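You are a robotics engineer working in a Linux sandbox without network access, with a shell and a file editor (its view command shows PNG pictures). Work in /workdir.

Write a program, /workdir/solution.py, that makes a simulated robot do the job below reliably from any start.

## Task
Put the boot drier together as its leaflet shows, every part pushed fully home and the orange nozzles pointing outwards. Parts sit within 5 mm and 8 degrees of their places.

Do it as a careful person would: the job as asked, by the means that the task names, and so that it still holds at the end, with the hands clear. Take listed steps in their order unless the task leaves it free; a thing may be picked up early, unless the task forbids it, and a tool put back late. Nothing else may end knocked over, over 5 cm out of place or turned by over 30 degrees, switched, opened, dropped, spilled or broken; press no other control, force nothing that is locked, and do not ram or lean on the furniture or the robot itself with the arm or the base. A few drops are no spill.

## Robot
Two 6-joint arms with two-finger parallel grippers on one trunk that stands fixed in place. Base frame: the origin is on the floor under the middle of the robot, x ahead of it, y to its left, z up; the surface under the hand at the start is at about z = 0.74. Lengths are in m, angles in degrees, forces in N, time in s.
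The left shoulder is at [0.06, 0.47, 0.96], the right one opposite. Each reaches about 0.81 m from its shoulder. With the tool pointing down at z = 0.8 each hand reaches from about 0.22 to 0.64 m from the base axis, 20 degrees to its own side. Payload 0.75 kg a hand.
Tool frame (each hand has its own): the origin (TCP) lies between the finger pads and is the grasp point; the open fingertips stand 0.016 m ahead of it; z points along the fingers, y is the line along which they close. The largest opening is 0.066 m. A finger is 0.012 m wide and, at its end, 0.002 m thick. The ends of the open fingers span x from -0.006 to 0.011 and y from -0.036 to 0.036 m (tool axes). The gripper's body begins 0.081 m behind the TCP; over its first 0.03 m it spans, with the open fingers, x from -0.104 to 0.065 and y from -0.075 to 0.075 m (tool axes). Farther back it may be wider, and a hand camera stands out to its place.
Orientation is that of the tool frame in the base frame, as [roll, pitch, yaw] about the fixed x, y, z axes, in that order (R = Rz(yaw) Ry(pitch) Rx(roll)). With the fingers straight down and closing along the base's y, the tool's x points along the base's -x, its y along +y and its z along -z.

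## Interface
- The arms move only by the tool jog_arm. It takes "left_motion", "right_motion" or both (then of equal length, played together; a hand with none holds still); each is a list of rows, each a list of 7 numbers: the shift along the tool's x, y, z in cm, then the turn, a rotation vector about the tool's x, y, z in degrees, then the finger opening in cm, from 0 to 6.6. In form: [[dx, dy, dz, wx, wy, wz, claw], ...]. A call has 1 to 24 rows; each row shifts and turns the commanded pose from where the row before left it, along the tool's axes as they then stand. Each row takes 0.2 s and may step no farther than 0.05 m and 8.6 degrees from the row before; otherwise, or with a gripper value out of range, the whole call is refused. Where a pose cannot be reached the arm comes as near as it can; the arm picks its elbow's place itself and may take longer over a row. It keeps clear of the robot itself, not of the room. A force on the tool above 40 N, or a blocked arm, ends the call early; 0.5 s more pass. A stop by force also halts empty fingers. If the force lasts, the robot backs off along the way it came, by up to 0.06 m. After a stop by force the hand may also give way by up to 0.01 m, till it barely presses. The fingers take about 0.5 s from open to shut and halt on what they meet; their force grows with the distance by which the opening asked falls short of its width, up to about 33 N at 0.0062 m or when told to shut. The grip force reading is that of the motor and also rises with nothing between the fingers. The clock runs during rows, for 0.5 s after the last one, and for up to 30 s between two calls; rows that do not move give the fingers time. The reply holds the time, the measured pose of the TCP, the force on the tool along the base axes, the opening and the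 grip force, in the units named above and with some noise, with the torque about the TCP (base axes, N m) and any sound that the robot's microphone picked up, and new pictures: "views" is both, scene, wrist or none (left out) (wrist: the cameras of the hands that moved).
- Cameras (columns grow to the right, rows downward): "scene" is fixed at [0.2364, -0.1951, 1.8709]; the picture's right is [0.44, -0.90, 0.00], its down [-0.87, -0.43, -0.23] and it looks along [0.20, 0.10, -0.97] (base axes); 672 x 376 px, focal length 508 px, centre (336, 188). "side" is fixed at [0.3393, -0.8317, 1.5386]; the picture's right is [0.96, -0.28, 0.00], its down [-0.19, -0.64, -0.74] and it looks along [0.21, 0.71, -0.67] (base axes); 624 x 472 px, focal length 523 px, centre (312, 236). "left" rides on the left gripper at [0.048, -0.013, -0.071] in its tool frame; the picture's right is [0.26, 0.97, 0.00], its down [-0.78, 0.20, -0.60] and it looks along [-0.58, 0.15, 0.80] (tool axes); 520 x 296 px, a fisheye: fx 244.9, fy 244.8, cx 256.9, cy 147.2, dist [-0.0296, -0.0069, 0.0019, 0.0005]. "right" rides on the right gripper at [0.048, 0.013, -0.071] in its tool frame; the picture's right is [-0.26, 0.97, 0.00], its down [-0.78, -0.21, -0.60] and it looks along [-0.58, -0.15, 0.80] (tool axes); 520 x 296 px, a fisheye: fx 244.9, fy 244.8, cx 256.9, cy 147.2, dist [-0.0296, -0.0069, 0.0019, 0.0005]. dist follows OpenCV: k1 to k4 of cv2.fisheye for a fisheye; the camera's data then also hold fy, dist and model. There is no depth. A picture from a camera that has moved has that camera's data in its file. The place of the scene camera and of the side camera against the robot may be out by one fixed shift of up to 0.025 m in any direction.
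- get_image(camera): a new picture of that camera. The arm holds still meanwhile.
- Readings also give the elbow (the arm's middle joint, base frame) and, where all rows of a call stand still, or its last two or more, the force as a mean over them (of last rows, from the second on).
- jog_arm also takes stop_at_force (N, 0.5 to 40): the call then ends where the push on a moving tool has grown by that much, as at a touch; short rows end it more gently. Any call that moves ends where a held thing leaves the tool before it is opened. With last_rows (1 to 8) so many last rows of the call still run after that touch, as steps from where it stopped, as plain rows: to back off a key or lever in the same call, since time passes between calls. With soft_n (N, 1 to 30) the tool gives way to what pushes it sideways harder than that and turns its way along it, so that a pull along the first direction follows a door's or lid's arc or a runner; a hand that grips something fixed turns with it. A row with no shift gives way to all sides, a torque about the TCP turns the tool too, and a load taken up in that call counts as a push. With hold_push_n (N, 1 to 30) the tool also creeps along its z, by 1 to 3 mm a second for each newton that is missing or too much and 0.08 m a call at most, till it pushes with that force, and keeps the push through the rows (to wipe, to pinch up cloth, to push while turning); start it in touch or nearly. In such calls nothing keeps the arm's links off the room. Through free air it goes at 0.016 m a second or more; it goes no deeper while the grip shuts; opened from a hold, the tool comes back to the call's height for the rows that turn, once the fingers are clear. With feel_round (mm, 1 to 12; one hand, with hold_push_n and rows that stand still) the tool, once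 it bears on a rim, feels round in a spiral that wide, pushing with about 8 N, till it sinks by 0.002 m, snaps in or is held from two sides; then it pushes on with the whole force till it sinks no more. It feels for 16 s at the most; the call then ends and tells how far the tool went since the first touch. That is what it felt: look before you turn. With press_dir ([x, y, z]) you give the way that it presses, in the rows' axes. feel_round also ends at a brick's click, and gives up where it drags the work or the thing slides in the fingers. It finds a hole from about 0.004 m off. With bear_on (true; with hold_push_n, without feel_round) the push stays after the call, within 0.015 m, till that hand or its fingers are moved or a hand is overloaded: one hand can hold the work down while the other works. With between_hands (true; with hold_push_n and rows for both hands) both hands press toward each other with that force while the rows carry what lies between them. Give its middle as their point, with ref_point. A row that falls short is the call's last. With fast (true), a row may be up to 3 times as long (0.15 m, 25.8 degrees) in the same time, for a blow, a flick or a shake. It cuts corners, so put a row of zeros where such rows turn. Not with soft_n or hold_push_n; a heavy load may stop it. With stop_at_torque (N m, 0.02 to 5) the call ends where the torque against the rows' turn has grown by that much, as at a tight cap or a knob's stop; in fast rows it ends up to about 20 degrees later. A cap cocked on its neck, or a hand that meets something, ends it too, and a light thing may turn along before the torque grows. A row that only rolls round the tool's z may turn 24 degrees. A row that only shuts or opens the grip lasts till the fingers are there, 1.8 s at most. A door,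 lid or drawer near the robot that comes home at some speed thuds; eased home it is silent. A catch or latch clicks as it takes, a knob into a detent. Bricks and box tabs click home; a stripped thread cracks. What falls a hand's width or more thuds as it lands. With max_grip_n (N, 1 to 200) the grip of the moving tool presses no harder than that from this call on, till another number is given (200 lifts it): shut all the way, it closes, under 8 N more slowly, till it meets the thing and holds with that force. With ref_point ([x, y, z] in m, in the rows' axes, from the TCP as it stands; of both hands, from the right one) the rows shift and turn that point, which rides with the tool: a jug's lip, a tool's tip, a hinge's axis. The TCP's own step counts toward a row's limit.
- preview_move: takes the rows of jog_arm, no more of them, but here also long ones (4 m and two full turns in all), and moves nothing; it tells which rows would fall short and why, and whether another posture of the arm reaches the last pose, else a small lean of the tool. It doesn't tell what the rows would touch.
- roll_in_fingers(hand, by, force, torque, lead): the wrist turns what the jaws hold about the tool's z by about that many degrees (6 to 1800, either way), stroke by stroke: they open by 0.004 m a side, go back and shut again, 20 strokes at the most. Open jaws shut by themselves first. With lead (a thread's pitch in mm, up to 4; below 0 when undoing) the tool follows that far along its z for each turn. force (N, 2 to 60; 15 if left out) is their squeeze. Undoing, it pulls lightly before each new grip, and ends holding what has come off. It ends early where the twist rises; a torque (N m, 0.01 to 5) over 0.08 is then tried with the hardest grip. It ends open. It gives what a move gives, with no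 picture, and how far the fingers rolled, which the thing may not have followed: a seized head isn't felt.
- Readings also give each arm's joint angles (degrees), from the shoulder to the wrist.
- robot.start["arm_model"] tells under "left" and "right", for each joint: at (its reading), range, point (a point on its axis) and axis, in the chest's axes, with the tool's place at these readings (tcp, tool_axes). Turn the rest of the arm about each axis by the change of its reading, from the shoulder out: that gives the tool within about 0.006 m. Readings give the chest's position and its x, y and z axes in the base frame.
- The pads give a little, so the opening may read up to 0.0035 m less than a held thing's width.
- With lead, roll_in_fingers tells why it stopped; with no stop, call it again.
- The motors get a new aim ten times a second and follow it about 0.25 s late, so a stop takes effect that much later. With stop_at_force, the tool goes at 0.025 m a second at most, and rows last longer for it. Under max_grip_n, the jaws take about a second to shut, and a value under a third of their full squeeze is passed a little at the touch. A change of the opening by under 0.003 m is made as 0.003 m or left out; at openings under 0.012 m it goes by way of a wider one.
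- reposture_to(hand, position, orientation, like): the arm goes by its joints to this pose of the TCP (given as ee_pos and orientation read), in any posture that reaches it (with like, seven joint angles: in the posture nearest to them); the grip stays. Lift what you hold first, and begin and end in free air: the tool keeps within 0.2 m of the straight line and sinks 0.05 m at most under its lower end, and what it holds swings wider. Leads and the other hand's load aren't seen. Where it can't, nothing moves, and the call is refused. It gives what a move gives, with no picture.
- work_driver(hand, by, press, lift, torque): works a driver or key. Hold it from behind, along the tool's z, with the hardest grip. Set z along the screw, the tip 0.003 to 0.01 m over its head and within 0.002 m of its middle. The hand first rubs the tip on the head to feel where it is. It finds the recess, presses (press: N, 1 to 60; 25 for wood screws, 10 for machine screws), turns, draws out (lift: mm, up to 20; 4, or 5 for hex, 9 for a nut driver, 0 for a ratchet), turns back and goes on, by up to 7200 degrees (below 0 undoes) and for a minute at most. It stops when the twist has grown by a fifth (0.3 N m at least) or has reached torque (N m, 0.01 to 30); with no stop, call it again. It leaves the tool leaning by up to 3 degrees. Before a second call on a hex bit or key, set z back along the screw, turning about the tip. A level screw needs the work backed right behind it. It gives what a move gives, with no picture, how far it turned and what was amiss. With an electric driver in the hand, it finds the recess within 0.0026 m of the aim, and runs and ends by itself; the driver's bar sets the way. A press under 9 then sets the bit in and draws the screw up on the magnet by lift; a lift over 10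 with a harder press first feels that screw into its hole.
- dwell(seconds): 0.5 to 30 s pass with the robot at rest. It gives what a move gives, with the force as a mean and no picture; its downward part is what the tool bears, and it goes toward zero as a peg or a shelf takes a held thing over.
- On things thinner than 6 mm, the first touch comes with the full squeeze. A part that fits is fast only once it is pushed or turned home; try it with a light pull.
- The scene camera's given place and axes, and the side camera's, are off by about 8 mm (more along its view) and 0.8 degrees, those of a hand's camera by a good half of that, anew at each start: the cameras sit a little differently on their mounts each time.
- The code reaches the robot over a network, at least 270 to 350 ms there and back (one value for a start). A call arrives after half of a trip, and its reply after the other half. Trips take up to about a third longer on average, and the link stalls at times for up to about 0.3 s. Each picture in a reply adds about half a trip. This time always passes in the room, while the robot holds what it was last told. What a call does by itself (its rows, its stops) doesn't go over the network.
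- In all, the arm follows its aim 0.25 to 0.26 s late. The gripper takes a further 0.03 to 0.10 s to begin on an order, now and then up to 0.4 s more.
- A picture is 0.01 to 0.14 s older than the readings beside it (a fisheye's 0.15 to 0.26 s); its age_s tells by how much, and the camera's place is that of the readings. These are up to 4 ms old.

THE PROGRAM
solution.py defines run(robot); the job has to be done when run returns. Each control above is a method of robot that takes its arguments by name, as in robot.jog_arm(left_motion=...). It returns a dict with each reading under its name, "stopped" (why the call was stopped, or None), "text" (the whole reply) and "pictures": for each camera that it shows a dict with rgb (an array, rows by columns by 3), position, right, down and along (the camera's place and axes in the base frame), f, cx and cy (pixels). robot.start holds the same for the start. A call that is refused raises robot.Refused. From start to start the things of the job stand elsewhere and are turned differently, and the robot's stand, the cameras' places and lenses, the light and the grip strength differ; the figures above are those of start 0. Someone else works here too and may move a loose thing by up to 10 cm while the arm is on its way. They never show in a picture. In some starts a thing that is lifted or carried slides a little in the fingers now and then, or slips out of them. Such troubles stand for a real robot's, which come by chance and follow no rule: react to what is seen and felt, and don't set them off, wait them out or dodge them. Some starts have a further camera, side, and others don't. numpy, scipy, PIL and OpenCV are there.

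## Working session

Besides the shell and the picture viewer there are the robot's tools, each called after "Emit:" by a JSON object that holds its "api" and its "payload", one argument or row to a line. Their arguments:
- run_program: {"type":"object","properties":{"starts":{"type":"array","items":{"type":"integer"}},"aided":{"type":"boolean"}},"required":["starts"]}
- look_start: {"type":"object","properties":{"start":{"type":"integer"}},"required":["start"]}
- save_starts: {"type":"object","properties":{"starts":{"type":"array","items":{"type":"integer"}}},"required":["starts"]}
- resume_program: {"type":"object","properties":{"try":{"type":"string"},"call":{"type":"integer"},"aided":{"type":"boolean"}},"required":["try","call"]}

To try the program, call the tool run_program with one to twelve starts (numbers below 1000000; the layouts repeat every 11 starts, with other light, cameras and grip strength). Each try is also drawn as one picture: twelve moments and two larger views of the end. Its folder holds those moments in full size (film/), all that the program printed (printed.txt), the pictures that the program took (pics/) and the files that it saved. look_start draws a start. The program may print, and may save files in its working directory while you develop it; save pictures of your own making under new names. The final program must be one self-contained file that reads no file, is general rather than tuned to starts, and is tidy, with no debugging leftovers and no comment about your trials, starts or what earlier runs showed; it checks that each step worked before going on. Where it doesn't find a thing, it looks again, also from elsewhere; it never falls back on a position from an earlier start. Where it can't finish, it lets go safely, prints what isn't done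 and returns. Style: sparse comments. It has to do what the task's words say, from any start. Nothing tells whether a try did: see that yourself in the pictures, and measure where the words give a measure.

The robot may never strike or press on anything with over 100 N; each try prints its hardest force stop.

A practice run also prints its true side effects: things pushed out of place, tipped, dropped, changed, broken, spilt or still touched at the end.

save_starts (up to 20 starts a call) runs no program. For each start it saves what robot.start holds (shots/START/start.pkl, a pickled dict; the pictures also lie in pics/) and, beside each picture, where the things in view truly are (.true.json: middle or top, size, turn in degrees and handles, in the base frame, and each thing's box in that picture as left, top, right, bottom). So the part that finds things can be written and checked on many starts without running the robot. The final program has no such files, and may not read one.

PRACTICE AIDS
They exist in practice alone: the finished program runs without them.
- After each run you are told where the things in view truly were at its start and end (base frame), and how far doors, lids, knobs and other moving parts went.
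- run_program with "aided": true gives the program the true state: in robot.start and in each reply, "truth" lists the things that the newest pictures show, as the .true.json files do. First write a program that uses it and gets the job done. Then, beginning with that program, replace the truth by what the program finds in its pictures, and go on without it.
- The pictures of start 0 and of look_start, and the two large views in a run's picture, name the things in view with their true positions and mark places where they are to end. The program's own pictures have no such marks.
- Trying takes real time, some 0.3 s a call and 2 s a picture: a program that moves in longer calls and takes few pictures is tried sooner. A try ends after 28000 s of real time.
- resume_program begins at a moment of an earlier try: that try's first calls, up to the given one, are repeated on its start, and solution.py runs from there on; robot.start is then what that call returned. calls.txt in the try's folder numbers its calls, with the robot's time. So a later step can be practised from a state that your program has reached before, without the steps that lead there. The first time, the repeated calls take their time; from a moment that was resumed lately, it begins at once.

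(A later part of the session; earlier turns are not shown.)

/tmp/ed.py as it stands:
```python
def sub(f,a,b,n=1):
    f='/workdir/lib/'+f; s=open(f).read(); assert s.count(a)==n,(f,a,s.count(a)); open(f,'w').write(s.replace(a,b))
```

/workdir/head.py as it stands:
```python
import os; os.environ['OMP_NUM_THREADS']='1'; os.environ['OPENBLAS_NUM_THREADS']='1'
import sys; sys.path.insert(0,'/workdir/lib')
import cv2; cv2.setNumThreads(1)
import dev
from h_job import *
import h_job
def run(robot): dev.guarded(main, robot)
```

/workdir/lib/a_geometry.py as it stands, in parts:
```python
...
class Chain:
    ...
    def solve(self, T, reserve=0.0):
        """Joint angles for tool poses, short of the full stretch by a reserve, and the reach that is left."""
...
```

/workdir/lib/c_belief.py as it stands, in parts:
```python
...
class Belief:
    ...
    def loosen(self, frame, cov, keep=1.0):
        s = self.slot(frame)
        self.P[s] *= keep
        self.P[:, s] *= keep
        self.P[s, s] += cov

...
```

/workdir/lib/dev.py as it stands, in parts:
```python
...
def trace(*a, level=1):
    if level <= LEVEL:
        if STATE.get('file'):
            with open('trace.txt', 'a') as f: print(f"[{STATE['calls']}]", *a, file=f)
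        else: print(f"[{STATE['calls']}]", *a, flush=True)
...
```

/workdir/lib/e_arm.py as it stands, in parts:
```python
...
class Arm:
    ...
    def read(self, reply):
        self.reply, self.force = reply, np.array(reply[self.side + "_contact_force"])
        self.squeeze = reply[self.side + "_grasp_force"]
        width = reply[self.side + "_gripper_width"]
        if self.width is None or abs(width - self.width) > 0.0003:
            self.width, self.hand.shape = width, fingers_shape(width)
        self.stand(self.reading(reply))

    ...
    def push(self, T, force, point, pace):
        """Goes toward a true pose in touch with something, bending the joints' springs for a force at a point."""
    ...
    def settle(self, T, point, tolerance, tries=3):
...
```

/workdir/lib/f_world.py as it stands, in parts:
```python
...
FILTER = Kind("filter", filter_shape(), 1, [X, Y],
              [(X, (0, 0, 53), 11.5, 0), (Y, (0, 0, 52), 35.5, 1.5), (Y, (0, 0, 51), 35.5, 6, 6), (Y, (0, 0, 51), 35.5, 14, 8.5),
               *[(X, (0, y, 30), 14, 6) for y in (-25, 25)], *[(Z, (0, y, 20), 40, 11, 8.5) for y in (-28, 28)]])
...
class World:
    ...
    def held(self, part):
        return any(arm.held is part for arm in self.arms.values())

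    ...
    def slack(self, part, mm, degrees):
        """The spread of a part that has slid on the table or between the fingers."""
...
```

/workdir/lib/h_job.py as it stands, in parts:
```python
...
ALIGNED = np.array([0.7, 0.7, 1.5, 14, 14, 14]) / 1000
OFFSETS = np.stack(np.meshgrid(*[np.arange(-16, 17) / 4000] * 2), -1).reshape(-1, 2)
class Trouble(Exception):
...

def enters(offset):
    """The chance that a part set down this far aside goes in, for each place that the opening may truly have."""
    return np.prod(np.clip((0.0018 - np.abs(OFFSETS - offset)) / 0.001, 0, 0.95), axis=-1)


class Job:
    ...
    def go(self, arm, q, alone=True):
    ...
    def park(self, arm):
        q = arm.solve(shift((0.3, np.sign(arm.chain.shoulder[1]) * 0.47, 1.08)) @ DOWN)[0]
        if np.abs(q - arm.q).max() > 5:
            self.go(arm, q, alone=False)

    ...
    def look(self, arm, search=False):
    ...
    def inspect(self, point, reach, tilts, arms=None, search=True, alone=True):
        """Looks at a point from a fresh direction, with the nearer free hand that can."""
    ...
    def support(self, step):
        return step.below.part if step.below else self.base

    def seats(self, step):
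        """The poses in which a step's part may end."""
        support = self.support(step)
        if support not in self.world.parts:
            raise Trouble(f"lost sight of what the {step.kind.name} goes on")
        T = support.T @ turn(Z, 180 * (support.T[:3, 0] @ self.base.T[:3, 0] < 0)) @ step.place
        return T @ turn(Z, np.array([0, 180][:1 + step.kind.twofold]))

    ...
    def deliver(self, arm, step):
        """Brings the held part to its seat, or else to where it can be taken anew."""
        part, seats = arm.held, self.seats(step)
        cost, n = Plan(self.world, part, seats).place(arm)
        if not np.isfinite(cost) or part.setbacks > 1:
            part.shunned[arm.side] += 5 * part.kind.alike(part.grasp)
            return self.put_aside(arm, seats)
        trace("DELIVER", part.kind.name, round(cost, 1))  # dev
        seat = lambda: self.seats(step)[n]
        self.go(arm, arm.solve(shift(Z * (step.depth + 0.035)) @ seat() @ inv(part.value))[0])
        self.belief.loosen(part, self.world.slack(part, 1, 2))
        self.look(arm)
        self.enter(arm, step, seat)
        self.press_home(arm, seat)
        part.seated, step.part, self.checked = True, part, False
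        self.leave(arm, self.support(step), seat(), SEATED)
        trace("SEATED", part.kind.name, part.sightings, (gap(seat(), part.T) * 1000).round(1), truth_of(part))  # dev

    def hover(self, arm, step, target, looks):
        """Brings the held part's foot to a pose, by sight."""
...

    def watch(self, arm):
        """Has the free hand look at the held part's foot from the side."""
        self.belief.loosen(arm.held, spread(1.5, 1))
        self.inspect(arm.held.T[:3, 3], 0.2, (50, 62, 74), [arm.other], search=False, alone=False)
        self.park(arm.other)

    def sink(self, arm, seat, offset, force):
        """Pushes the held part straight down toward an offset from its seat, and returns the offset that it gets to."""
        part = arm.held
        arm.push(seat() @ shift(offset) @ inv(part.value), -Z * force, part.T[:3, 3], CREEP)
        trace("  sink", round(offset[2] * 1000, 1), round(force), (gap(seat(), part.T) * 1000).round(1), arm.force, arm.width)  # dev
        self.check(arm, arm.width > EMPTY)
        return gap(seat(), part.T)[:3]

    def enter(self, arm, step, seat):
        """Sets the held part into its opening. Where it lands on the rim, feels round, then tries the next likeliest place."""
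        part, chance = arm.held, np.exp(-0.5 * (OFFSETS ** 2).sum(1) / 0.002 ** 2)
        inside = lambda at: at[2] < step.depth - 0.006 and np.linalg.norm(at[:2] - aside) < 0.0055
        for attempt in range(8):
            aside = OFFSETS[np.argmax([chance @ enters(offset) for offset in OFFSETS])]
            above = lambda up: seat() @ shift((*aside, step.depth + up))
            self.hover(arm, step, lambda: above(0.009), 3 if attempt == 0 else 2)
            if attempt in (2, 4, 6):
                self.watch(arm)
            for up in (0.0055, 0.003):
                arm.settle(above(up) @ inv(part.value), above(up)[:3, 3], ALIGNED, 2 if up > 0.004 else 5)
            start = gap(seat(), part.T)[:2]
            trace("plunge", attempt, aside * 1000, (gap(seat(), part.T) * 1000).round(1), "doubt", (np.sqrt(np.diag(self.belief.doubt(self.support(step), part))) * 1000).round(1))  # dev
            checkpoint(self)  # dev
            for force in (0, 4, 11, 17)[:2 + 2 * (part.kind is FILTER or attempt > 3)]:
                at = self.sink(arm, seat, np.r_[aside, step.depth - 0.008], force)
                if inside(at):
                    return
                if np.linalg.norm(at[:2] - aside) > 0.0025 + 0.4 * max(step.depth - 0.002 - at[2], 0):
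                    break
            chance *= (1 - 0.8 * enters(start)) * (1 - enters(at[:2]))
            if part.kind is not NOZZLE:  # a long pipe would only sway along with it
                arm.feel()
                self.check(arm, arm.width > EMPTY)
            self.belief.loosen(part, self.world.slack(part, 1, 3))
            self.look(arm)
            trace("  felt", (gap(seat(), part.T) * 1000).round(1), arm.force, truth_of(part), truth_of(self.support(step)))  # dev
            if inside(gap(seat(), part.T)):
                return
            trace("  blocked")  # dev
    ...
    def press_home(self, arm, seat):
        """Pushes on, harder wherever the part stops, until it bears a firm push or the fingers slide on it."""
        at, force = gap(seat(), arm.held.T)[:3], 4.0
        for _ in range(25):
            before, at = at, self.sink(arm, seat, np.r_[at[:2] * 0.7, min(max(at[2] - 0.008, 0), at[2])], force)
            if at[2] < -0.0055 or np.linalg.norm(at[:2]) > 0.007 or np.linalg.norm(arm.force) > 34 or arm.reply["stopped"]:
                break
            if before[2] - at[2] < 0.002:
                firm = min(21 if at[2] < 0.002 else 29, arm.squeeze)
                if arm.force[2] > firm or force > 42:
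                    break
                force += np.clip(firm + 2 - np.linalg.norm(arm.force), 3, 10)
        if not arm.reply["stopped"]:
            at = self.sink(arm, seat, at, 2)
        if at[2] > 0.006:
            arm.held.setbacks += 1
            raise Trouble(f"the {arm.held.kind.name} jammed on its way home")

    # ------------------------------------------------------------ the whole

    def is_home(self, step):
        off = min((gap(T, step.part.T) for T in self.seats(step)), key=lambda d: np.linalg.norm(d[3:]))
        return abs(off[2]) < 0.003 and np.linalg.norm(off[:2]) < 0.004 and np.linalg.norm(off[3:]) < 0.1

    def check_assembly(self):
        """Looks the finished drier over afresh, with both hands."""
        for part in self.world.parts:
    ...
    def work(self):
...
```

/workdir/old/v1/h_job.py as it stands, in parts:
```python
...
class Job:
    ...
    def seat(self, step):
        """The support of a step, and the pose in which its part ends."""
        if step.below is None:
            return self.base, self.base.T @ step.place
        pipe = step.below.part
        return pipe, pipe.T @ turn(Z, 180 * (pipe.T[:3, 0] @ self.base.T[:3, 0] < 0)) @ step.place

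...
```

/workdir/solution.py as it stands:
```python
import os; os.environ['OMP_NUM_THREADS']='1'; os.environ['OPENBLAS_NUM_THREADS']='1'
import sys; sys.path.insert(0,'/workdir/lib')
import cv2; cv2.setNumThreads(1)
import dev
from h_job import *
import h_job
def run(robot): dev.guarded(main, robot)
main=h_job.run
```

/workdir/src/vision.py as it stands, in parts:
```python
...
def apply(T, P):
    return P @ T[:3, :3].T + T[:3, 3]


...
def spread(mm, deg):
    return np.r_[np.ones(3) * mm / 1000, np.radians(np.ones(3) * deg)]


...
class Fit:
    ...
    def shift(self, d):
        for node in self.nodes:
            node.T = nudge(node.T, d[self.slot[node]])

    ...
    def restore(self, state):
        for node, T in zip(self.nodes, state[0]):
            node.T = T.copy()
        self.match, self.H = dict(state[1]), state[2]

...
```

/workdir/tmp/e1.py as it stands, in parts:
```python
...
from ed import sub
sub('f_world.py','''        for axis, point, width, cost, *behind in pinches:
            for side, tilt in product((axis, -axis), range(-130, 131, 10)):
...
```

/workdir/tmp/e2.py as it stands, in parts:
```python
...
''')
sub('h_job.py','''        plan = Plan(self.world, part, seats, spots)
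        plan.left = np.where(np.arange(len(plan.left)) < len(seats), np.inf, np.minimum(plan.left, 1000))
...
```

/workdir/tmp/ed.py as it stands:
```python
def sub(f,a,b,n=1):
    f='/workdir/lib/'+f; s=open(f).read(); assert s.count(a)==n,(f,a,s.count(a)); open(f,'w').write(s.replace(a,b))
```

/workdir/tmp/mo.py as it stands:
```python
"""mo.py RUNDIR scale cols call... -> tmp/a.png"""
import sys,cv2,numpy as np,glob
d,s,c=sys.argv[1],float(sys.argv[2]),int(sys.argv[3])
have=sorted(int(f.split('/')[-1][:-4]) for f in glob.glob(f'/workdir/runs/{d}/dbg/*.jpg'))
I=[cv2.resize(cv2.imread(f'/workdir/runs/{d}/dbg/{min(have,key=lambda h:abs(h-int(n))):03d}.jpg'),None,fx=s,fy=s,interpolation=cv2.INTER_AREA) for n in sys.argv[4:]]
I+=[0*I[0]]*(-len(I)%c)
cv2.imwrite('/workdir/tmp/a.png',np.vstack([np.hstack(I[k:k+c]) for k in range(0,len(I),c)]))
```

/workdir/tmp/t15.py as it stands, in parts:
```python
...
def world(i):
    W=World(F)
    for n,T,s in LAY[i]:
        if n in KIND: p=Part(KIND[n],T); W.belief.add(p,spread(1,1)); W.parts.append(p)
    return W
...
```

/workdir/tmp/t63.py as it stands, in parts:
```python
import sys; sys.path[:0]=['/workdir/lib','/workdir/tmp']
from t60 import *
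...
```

```bash
cd /workdir && mkdir -p old/v6 && cp lib/*.py old/v6/ && cat lib/c_belief.py && cat > tmp/e5.py <<'EOF'
import sys; sys.path[:0]=['/workdir/tmp']
from ed import sub
sub('h_job.py','''        seat = lambda: self.seats(step)[n]
        self.go(arm, arm.solve(shift(Z * (step.depth + 0.035)) @ seat() @ inv(part.value))[0])
        self.belief.loosen(part, self.world.slack(part, 1, 2))
        self.look(arm)
''','''        seat, held = lambda: self.seats(step)[n], part.value
        self.go(arm, arm.solve(shift(Z * (step.depth + 0.035)) @ seat() @ inv(held))[0])
        self.belief.loosen(part, self.world.slack(part, 1, 2))
        self.look(arm)
        if np.linalg.norm(gap(held, part.value)[3:]) > 0.2:
            return
''')
sub('h_job.py','''        """Has the free hand look at the held part's foot from the side."""
        self.belief.loosen(arm.held, spread(1.5, 1))
        self.inspect(arm.held.T[:3, 3], 0.2, (50, 62, 74), [arm.other], search=False, alone=False)
        self.park(arm.other)
''','''        """Has the free hand look at the held part's foot from the side, and returns how far off it proves to be."""
        before = gap(seat(), arm.held.T)
        self.belief.loosen(arm.held, spread(1.5, 1))
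        self.inspect(arm.held.T[:3, 3] - Z * 0.01, 0.2, (50, 62, 74), [arm.other], search=False, alone=False)
        self.park(arm.other)
        trace("watched", ((gap(seat(), arm.held.T) - before) * 1000).round(1))  # dev
        return (gap(seat(), arm.held.T) - before)[:2]
''')
sub('h_job.py','def watch(self, arm):','def watch(self, arm, seat):')
sub('h_job.py','''        part, chance = arm.held, np.exp(-0.5 * (OFFSETS ** 2).sum(1) / 0.002 ** 2)
        inside = lambda at: at[2] < step.depth - 0.006 and np.linalg.norm(at[:2] - aside) < 0.0055
        for attempt in range(8):
            aside = OFFSETS[np.argmax([chance @ enters(offset) for offset in OFFSETS])]
            above = lambda up: seat() @ shift((*aside, step.depth + up))
            self.hover(arm, step, lambda: above(0.009), 3 if attempt == 0 else 2)
            if attempt in (2, 4, 6):
                self.watch(arm)
''','''        part, tried = arm.held, np.zeros((0, 2))
        above = lambda up: seat() @ shift((*aside, step.depth + up))
        inside = lambda at: at[2] < step.depth - 0.006 and np.linalg.norm(at[:2] - aside) < 0.0055
        for attempt in range(8):
            aside = likeliest(tried)
            self.hover(arm, step, lambda: above(0.009), 3 if attempt == 0 else 2)
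            doubt = np.sqrt(np.diag(self.belief.doubt(self.support(step), part))[:2].max())
            if attempt in (2, 4, 6) or doubt > (0.0011 if attempt or part.setbacks or part.kind is FILTER else 0.0015):
                tried += self.watch(arm, seat)
                aside = likeliest(tried)
                arm.settle(above(0.009) @ inv(part.value), above(0.009)[:3, 3], 2 * ALIGNED)
''')
sub('h_job.py','''            chance *= (1 - 0.8 * enters(start)) * (1 - enters(at[:2]))
''','''            tried = np.vstack([tried, start, at[:2]])
''')
sub('h_job.py','''    return np.prod(np.clip((0.0018 - np.abs(OFFSETS - offset)) / 0.001, 0, 0.95), axis=-1)
''','''    return np.prod(np.clip((0.0018 - np.abs(OFFSETS - offsets[:, None])) / 0.001, 0, 0.9), axis=-1)


def likeliest(tried):
    """Where to set a part down next, after it has met the rim at these offsets."""
    chance = np.exp(-0.5 * (OFFSETS ** 2).sum(1) / 0.002 ** 2) * np.prod(1 - enters(tried), axis=0)
    return OFFSETS[np.argmax(enters(OFFSETS) @ chance)]
''')
sub('h_job.py','def enters(offset):','def enters(offsets):')
sub('h_job.py','''        at, force = gap(seat(), arm.held.T)[:3], 4.0
        for _ in range(25):
''','''        (at, cocked), force, eased = np.split(gap(seat(), arm.held.T), 2), 4.0, 0
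        if np.linalg.norm(cocked[:2]) > 0.05:
            at = self.sink(arm, seat, at, 0)
        for _ in range(30):
''')
sub('h_job.py','''            if before[2] - at[2] < 0.002:
                firm =''','''            if before[2] - at[2] > 0.002:
                continue
            if at[2] > 0.006 and np.linalg.norm(at[:2]) > 0.003 and eased < 2:
                trace("  EASE")  # dev
                at, eased = self.sink(arm, seat, at * [-0.3, -0.3, 1], 0), eased + 1
            else:
                firm =''')
sub('h_job.py','''"""Pushes on, harder wherever the part stops, until it bears a firm push or the fingers slide on it."""''','''"""Pushes on until the part bears a firm push. Where it stops early, straightens it or pushes harder."""''')
sub('f_world.py','(Y, (0, 0, 52), 35.5, 1.5)','(Y, (0, 0, 52), 35.5, 3.5)')
EOF
python tmp/e5.py; sed -n '/def press_home/,/jammed/p' lib/h_job.py; cat stress2.txt
```

```text
from b_shapes import *

# ---------------------------------------------------------------- belief: one Kalman filter over all poses


class Frame:
    """An uncertain pose in the frame of its parent (None: the world)."""
    hidden_below = -1.0

    def __init__(self, parent, value, shape=None):
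        self.parent, self.value, self.shape = parent, value, shape

    def local(self):
        return self.value

    def nudged(self, value, d):
        return value @ small(d)

    def rates(self):
        return np.eye(6)

    def line(self):
        return [self] + (self.parent.line() if self.parent else [])


class Joints(Frame):
    """The tool's pose by the joint readings, which are off by uncertain offsets."""

    def __init__(self, parent, chain):
        super().__init__(parent, np.zeros(6))
        self.chain, self.q = chain, np.zeros(6)

    def local(self):
        return self.chain.tool(self.q + self.value)

    def nudged(self, value, d):
        return value + d

    def rates(self):
        return self.chain.rates(self.q + self.value)


class Belief:
    def __init__(self):
        self.frames, self.P = [], np.zeros((0, 0))

    def slot(self, frame):
        k = self.frames.index(frame)
        return slice(6 * k, 6 * k + 6)

    def add(self, frame, cov):
        self.frames.append(frame)
        self.P = np.pad(self.P, (0, 6))
        self.loosen(frame, cov)
        self.refresh()
        return frame

    def drop(self, frame):
        self.P = np.delete(np.delete(self.P, self.slot(frame), 0), self.slot(frame), 1)
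        self.frames.remove(frame)

    def refresh(self):
        for f in sorted(self.frames, key=lambda f: len(f.line())):
            f.T = f.parent.T @ f.local() if f.parent else f.local()

    def loosen(self, frame, cov, keep=1.0):
        s = self.slot(frame)
        self.P[s] *= keep
        self.P[:, s] *= keep
        self.P[s, s] += cov

    def rates(self, a, b):
        """How b's pose in a's frame changes with the errors, along b's axes."""
        G, ours, theirs = np.zeros((6, len(self.P))), b.line(), a.line() if a else []
        for f in set(ours) ^ set(theirs):
            G[:, self.slot(f)] = adjoint(inv(b.T) @ f.T) @ f.rates() * (1 if f in ours else -1)
        return G

    def doubt(self, a, b):
        G = self.rates(a, b)
        return G @ self.P @ G.T

    def values(self):
        return [f.value for f in self.frames]

    def correct(self, values, d):
        for f, value, step in zip(self.frames, values, d.reshape(-1, 6)):
            f.value = f.nudged(value, step)
        self.refresh()

    def turn_round(self, frame):
        signs = np.ones(len(self.P))
        signs[self.slot(frame)] = [-1, -1, 1] * 2
        self.P, frame.value = self.P * np.outer(signs, signs), frame.value @ turn(Z, 180)
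        self.refresh()

    def hang(self, frame, parent):
        """From now on the frame moves with this parent."""
        A = np.eye(len(self.P))
        A[self.slot(frame)] = self.rates(parent, frame)
        self.P = A @ self.P @ A.T
        frame.parent, frame.value = parent, inv(parent.T) @ frame.T if parent else frame.T

    def assume(self, a, b, T, cov):
        """Takes in that b, as seen from a, stands where the world pose T now is."""
        G = self.rates(a, b)
        gain = np.linalg.solve(G @ self.P @ G.T + cov, G @ self.P).T
        self.P = self.P - gain @ G @ self.P
        self.P = (self.P + self.P.T) / 2
        self.correct(self.values(), gain @ gap(b.T, T))
    def press_home(self, arm, seat):
        """Pushes on until the part bears a firm push. Where it stops early, straightens it or pushes harder."""
        (at, cocked), force, eased = np.split(gap(seat(), arm.held.T), 2), 4.0, 0
        if np.linalg.norm(cocked[:2]) > 0.05:
            at = self.sink(arm, seat, at, 0)
        for _ in range(30):
            before, at = at, self.sink(arm, seat, np.r_[at[:2] * 0.7, min(max(at[2] - 0.008, 0), at[2])], force)
            if at[2] < -0.0055 or np.linalg.norm(at[:2]) > 0.007 or np.linalg.norm(arm.force) > 34 or arm.reply["stopped"]:
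                break
            if before[2] - at[2] > 0.002:
                continue
            if at[2] > 0.006 and np.linalg.norm(at[:2]) > 0.003 and eased < 2:
                trace("  EASE")  # dev
                at, eased = self.sink(arm, seat, at * [-0.3, -0.3, 1], 0), eased + 1
            else:
                firm = min(21 if at[2] < 0.002 else 29, arm.squeeze)
                if arm.force[2] > firm or force > 42:
                    break
                force += np.clip(firm + 2 - np.linalg.norm(arm.force), 3, 10)
        if not arm.reply["stopped"]:
            at = self.sink(arm, seat, at, 2)
        if at[2] > 0.006:
            arm.held.setbacks += 1
            raise Trouble(f"the {arm.held.kind.name} jammed on its way home")
import random
_rng = random.Random(5)
_hover, _settle = Job.hover, Arm.settle
_enter = Job.enter
def enter(self, arm, step, seat):
    a = _rng.uniform(0, 7); off = shift(np.array([np.cos(a), np.sin(a), 0]) * _rng.uniform(0.0025, 0.0035))
    state = {'on': True}; _feel = arm.feel; _push = arm.push
    dev.trace('BIAS', off[:2, 3] * 1000)
    Arm.settle = lambda s, T, p, tol, tries=3: _settle(s, off @ T, apply(off, p), tol, tries) if state['on'] else _settle(s, T, p, tol, tries)
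    P, F = Arm.push, Arm.feel
    Arm.push = lambda s, T, *r: P(s, off @ T if state['on'] else T, *r)
    def feel(s): state['on'] = False; F(s)
    Arm.feel = feel
    try: _enter(self, arm, step, seat)
    finally: Arm.settle, Arm.push, Arm.feel = _settle, P, F
Job.enter = enter
main=h_job.run
```

```bash
cd /workdir && python tmp/mo.py 039_start98 0.8 2 341 373
```

```text
(no output)
```

View /workdir/tmp/a.png

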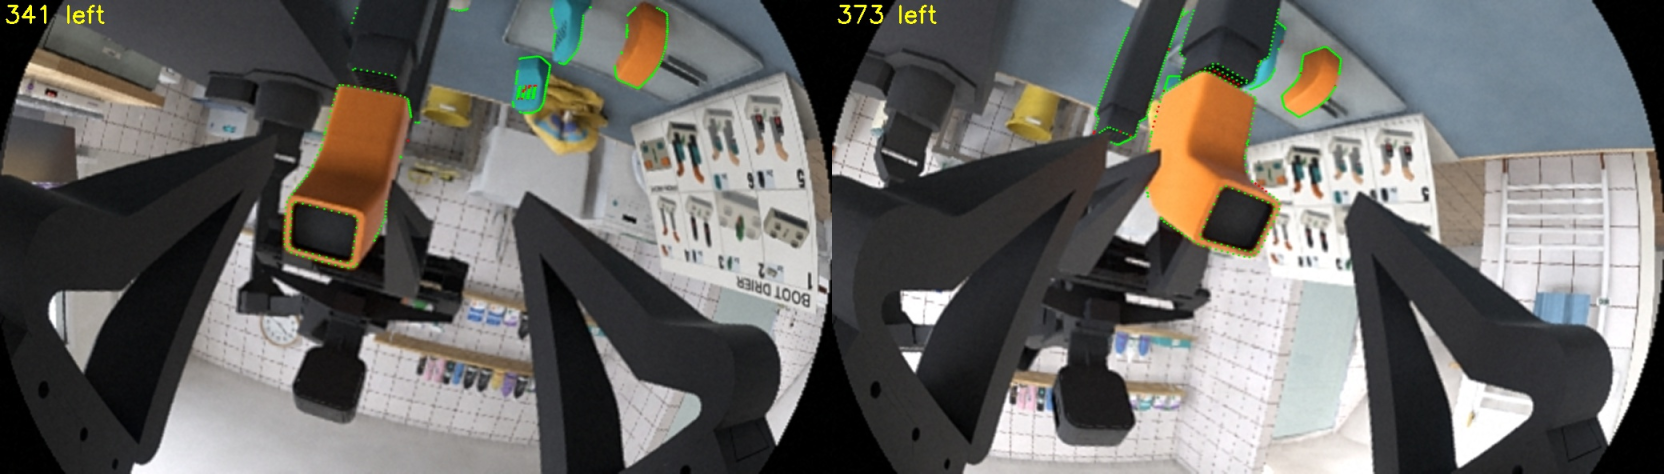

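```bash
cd /workdir && python - <<'EOF'
import sys; sys.path[:0]=['/workdir/tmp']
from ed import sub
sub('h_job.py','arm.held.T[:3, 3] - Z * 0.01, 0.2','arm.held.T[:3, 3] - Z * 0.025, 0.2')
EOF
cat > stress4.txt <<'EOF'
import random
_rng = random.Random(5)
_settle, _enter, _sink = Arm.settle, Job.enter, Job.sink
def enter(self, arm, step, seat):
    a = _rng.uniform(0, 7); off = shift(np.array([np.cos(a), np.sin(a), 0]) * _rng.uniform(0.0, 0.003))
    state = {'on': True}
    dev.trace('BIAS', off[:2, 3] * 1000)
    Arm.settle = lambda s, T, p, tol, tries=3: _settle(s, off @ T, apply(off, p), tol, tries) if state['on'] else _settle(s, T, p, tol, tries)
    P, F = Arm.push, Arm.feel
    Arm.push = lambda s, T, *r: P(s, off @ T if state['on'] else T, *r)
    def feel(s): state['on'] = False; F(s)
    Arm.feel = feel
    try: _enter(self, arm, step, seat)
    finally: Arm.settle, Arm.push, Arm.feel = _settle, P, F
def sink(self, arm, seat, offset, force):
    at = _sink(self, arm, seat, offset, force)
    if at[2] < 0.018 and offset[2] < 0.026 and self.cycles > 0:
        self.cycles -= 1; self.patience += 1; arm.held.setbacks = 0
        raise Trouble('PASSED')
    return at
Job.enter, Job.sink = enter, sink
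def main(robot):
    s=int(os.getcwd().split('start')[-1].split('_')[0])
    job=dev.restore(f'/workdir/runs/039_start{s}/ck/%d.pkl'%{98:145,95:144}[s],robot)
    job.cycles=8; job.steps=job.steps[:1]
    job.work()
EOF
cat head.py stress4.txt > solution.py; ls runs/039_start98/ck/145.pkl runs/039_start95/ck/144.pkl
```

```text
runs/039_start95/ck/144.pkl
runs/039_start98/ck/145.pkl
```

Emit:
{"api": "resume_program", "payload": {
  "try": "039_start98",
  "call": 145
}}

```text
start 98: the program ran to its end; ended at 914 s after 309 calls; force stops 0; side effects: none; picture: runs/040_start98/film.png
truly, at the start (base frame, m): boot drier base middle [0.601, 0.133, 0.777], turned -94.0 degrees; long pipe middle [0.605, 0.479, 0.823], turned -99.0 degrees; short pipe middle [0.516, 0.493, 0.788], turned -99.0 degrees; boot nozzle middle [0.555, -0.104, 0.783], turned -90.0 degrees; glove paddle middle [0.47, -0.108, 0.788], turned -90.0 degrees; long pipe middle [0.591, 0.39, 0.823], turned -99.0 degrees; short pipe middle [0.502, 0.404, 0.788], turned -99.0 degrees; boot nozzle middle [0.537, -0.222, 0.783], turned -63.0 degrees; glove paddle middle [0.483, -0.328, 0.784], turned 51.0 degrees; charcoal filter middle [0.655, -0.16, 0.774], turned -90.0 degrees; nozzle tray middle [0.565, -0.16, 0.748], turned -90.0 degrees; pipe tray middle [0.553, 0.442, 0.746], turned -99.0 degrees
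truly, at the end (base frame, m): boot drier base middle [0.289, -0.016, 0.777], turned -91.0 degrees; long pipe middle [0.605, 0.479, 0.823], turned -99.0 degrees; short pipe middle [0.516, 0.493, 0.788], turned -99.0 degrees; boot nozzle middle [0.555, -0.104, 0.783], turned -90.0 degrees; glove paddle middle [0.47, -0.108, 0.788], turned -90.0 degrees; long pipe middle [0.591, 0.39, 0.823], turned -99.0 degrees; short pipe middle [0.502, 0.404, 0.788], turned -99.0 degrees; boot nozzle middle [0.537, -0.222, 0.783], turned -63.0 degrees; glove paddle middle [0.483, -0.328, 0.784], turned 51.0 degrees; charcoal filter middle [0.293, -0.015, 0.79], turned -91.0 degrees; yellow t-shirt middle [0.583, -0.451, 0.772], its own corners (two of the hem, then the upper outer ends) [[0.504, -0.455, 0.741], [0.576, -0.447, 0.741], [0.632, -0.549, 0.741], [0.528, -0.374, 0.741]], the middle of its top edge [0.667, -0.473, 0.745], 21% lying open; pipe tray middle [0.553, 0.442, 0.746], turned -99.0 degrees
PASSED
the filter jammed on its way home
PASSED
PASSED
PASSED
PASSED
the filter jammed on its way home
PASSED
PASSED
PASSED
```

Emit:
{"api": "resume_program", "payload": {
  "try": "039_start95",
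  "call": 144
}}

```text
start 95: the program ran to its end; ended at 1233 s after 409 calls; force stops 0; side effects: none; picture: runs/041_start95/film.png
truly, at the start (base frame, m): boot drier base middle [0.582, 0.045, 0.777], turned -88.0 degrees; long pipe middle [0.595, 0.373, 0.823], turned -98.0 degrees; short pipe middle [0.506, 0.386, 0.788], turned -98.0 degrees; boot nozzle middle [0.529, -0.219, 0.783], turned -86.0 degrees; glove paddle middle [0.445, -0.228, 0.788], turned -86.0 degrees; long pipe middle [0.583, 0.284, 0.823], turned -98.0 degrees; short pipe middle [0.494, 0.297, 0.788], turned -98.0 degrees; boot nozzle middle [0.542, -0.309, 0.783], turned 86.0 degrees; glove paddle middle [0.61, -0.33, 0.788], turned -92.0 degrees; charcoal filter middle [0.632, -0.268, 0.774], turned -86.0 degrees; yellow t-shirt middle [0.583, -0.551, 0.772], its own corners (two of the hem, then the upper outer ends) [[0.504, -0.555, 0.741], [0.576, -0.547, 0.741], [0.632, -0.649, 0.741], [0.528, -0.474, 0.741]], the middle of its top edge [0.667, -0.573, 0.745], 21% lying open
truly, at the end (base frame, m): boot drier base middle [0.285, -0.01, 0.777], turned -89.0 degrees; long pipe middle [0.595, 0.373, 0.823], turned -98.0 degrees; short pipe middle [0.506, 0.386, 0.788], turned -98.0 degrees; boot nozzle middle [0.529, -0.219, 0.783], turned -86.0 degrees; glove paddle middle [0.445, -0.228, 0.788], turned -86.0 degrees; long pipe middle [0.583, 0.284, 0.823], turned -98.0 degrees; short pipe middle [0.494, 0.297, 0.788], turned -98.0 degrees; boot nozzle middle [0.542, -0.309, 0.783], turned 86.0 degrees; glove paddle middle [0.61, -0.33, 0.788], turned -92.0 degrees; charcoal filter middle [0.289, -0.01, 0.79], turned -89.0 degrees; teal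 towel middle [0.555, 0.592, 0.761], its own corners [[0.572, 0.6, 0.743], [0.666, 0.631, 0.754], [0.521, 0.617, 0.777], [0.407, 0.65, 0.743]], 24% lying open; yellow t-shirt middle [0.583, -0.551, 0.772], its own corners (two of the hem, then the upper outer ends) [[0.504, -0.555, 0.741], [0.576, -0.547, 0.741], [0.632, -0.649, 0.741], [0.528, -0.474, 0.741]], the middle of its top edge [0.667, -0.573, 0.745], 21% lying open; pipe tray middle [0.544, 0.335, 0.746], turned -98.0 degrees
PASSED
PASSED
PASSED
PASSED
PASSED
PASSED
PASSED
PASSED
```

```bash
cd /workdir; for d in 040_start98 041_start95; do echo == $d; grep "plunge\|watched\|EASE\|felt\|blocked\|TROUBLE\|SEATED\|SET DOWN" runs/$d/trace.txt | awk '{printf "%s", ($2=="plunge"? " P"$3 : $2=="watched"? " W"$3$4","$5 : $2=="TROUBLE"? " "$3$4$5$1"\n" : " "$2)}'; echo; done; n=$(grep -n jammed runs/040_start98/trace.txt | cut -d: -f1); for k in $n; do sed -n "$((k-15)),$((k+3))p" runs/040_start98/trace.txt | grep -v "track" | cut -c1-150; echo; done
```

```text
== 040_start98
 P0 PASSED[165]
 P0 felt EASE EASE thefilterjammed[197]
 W[-0.,-1. P0 PASSED[233]
 P0 PASSED[253]
 P0 felt blocked P1 PASSED[293]
 P0 PASSED[310]
 P0 EASE thefilterjammed[339]
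 P0 PASSED[359]
 P0 PASSED[388]
 P0 PASSED[414]
 P0 SEATED
== 041_start95
 W[0.5,1.8 P0 felt PASSED[172]
 P0 felt blocked W[5.3,-3.5 P1 PASSED[220]
 W[2.8,2.2 P0 felt blocked W[2.4,-2.3 P1 felt blocked W[9.6,-1.3 P2 PASSED[297]
 W[10.8,-0.8 P0 PASSED[328]
 W[2.9,-0.5 P0 felt blocked W[6.1,-2.6 P1 felt PASSED[377]
 W[-0.4,2.3 P0 felt PASSED[409]
 W[-12.8-1.6,3.9 P0 PASSED[441]
 W[-15.6-2.2,4.1 P0 PASSED[472]
 P0 felt blocked W[-15.2-1.3,4.9 P1 SEATED
[186]    >> jog_arm None ['the right tool went since the first touch: [-0.0129, -0.0042, -0.0085]']
[187]   refit filter 0.81 58 
[187]   felt [   0.9   -0.2   26.7 -181.7  -69.2   -3.5] [-0.9 -3.8 11.3]  
[189]   sink 26.7 0 [ 0.9  5.7 27.1 -3.4  9.  -3.4] [-6.4 -7.6  8. ] 0.0109
[190]   sink 19.1 4 [ 1.5  5.7 26.8 -8.6 -2.5 -5.3] [-3.7  0.9 20. ] 0.0109
[190]   EASE
[191]   sink 26.8 0 [ 1.1  6.1 26.8 -1.5  7.3 -2.7] [-7.5 -8.   7.2] 0.0109
[192]   sink 18.8 4 [  1.5   5.9  25.8 -12.   -2.5  -3.4] [-2.7  4.1 21.1] 0.0109
[192]   EASE
[193]   sink 25.8 0 [ 1.1  6.3 25.8 -3.2  7.2 -4.3] [-6.7 -5.2  9.2] 0.0109
[194]   sink 17.8 4 [ 1.6  6.3 25.6 -8.3 -4.2 -2.7] [-3.   1.6 20.6] 0.0109
[195]   sink 17.6 14 [ 1.7  6.5 25.4 -8.3 -4.2 -2.7] [-4.5 -7.3 25.9] 0.0109
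[196]   sink 17.4 18 [ 1.7  7.1 25.6 -4.9 -5.8 -5.5] [-6.7 -8.7 29.3] 0.0109
[197]   sink 25.6 2 [  1.2   7.4  25.6  -1.5   7.  -13. ] [-2.1 -1.4  8.4] 0.0109
[197] TROUBLE the filter jammed on its way home
[200] off [-0.075  1.087  0.299 -0.392  0.988  0.784] q [ 72.22   31.607  81.4   -24.13   65.201  84.948] [72.3, 31.6, 0.0, 81.3, -24.1, 65.3, 84.9]
[201]   refit filter 0.26 80 

[324]   refit filter 0.58 81 
[324] hover [ 0.2 -0.7  1.7  0.2  1.5 -3.5]
[329] plunge 0 [0. 0.] [-0.5 -1.3 38.1  4.9  5.7  2.7] doubt [0.6 0.6 0.6 9.5 6.6 6.5]
[330]   sink 27.0 0 [-0.9 -1.3 33.8  1.4 11.1 -0.8] [ 0.9  0.6 10.6] 0.0109
[331]   sink 27.0 4 [-0.9 -1.2 33.7  1.4  9.3 -0.8] [ -5.3 -11.3  12.1] 0.0109
[332]   sink 27.0 11 [-0.6  3.1 30.1  4.8  5.9 -5.8] [-0.2 -4.6 12.2] 0.0109
[333]   sink 27.0 17 [-0.8  5.2 28.2  8.3 11.1 -9.2] [ 5.2  5.5 15.5] 0.0109
[334]   sink 20.2 4 [-1.   6.  27.4  2.8  5.9 -5.8] [-0.1 -3.6  9.8] 0.0109
[334]   EASE
[335]   sink 27.4 0 [-0.3 -0.8 28.8 -2.4  7.9 -5.7] [ 5.8 10.1 -2.1] 0.0109
[336]   sink 20.8 4 [-0.8 -0.6 28.7 -0.7  7.8 -4. ] [-2.6 -6.6 10.6] 0.0109
[337]   sink 20.7 14 [-0.4  6.3 22.   7.9  6.  -8.8] [ 1.3 -4.8 12.4] 0.0109
[338]   sink 14.0 14 [ -0.5   9.2  18.3   4.2   9.6 -10.6] [-0.6 -5.7 15.9] 0.0109
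[339]   sink 18.3 2 [-0.2  8.9 18.2 -3.2 -2.6 -3.6] [-6.2 -9.1  0.8] 0.0109
[339] TROUBLE the filter jammed on its way home
[343]   refit filter 0.68 62 JUMP[0,-21,4,-506,-5,-1]
[343] DELIVER filter 5.2
```

```bash
cd /workdir && python - <<'EOF'
import re
new=open('lib/h_job.py').read(); old=open('old/v6/h_job.py').read()
cut=lambda s: s[s.index('    def press_home'):s.index('    # ------------------------------------------------------------ the whole')]
open('lib/h_job.py','w').write(new.replace(cut(new),cut(old)))
EOF
diff old/v6/h_job.py lib/h_job.py | grep -c . ; cat head.py - > solution.py <<< 'main=h_job.run  # v7'
```

```text
60
```

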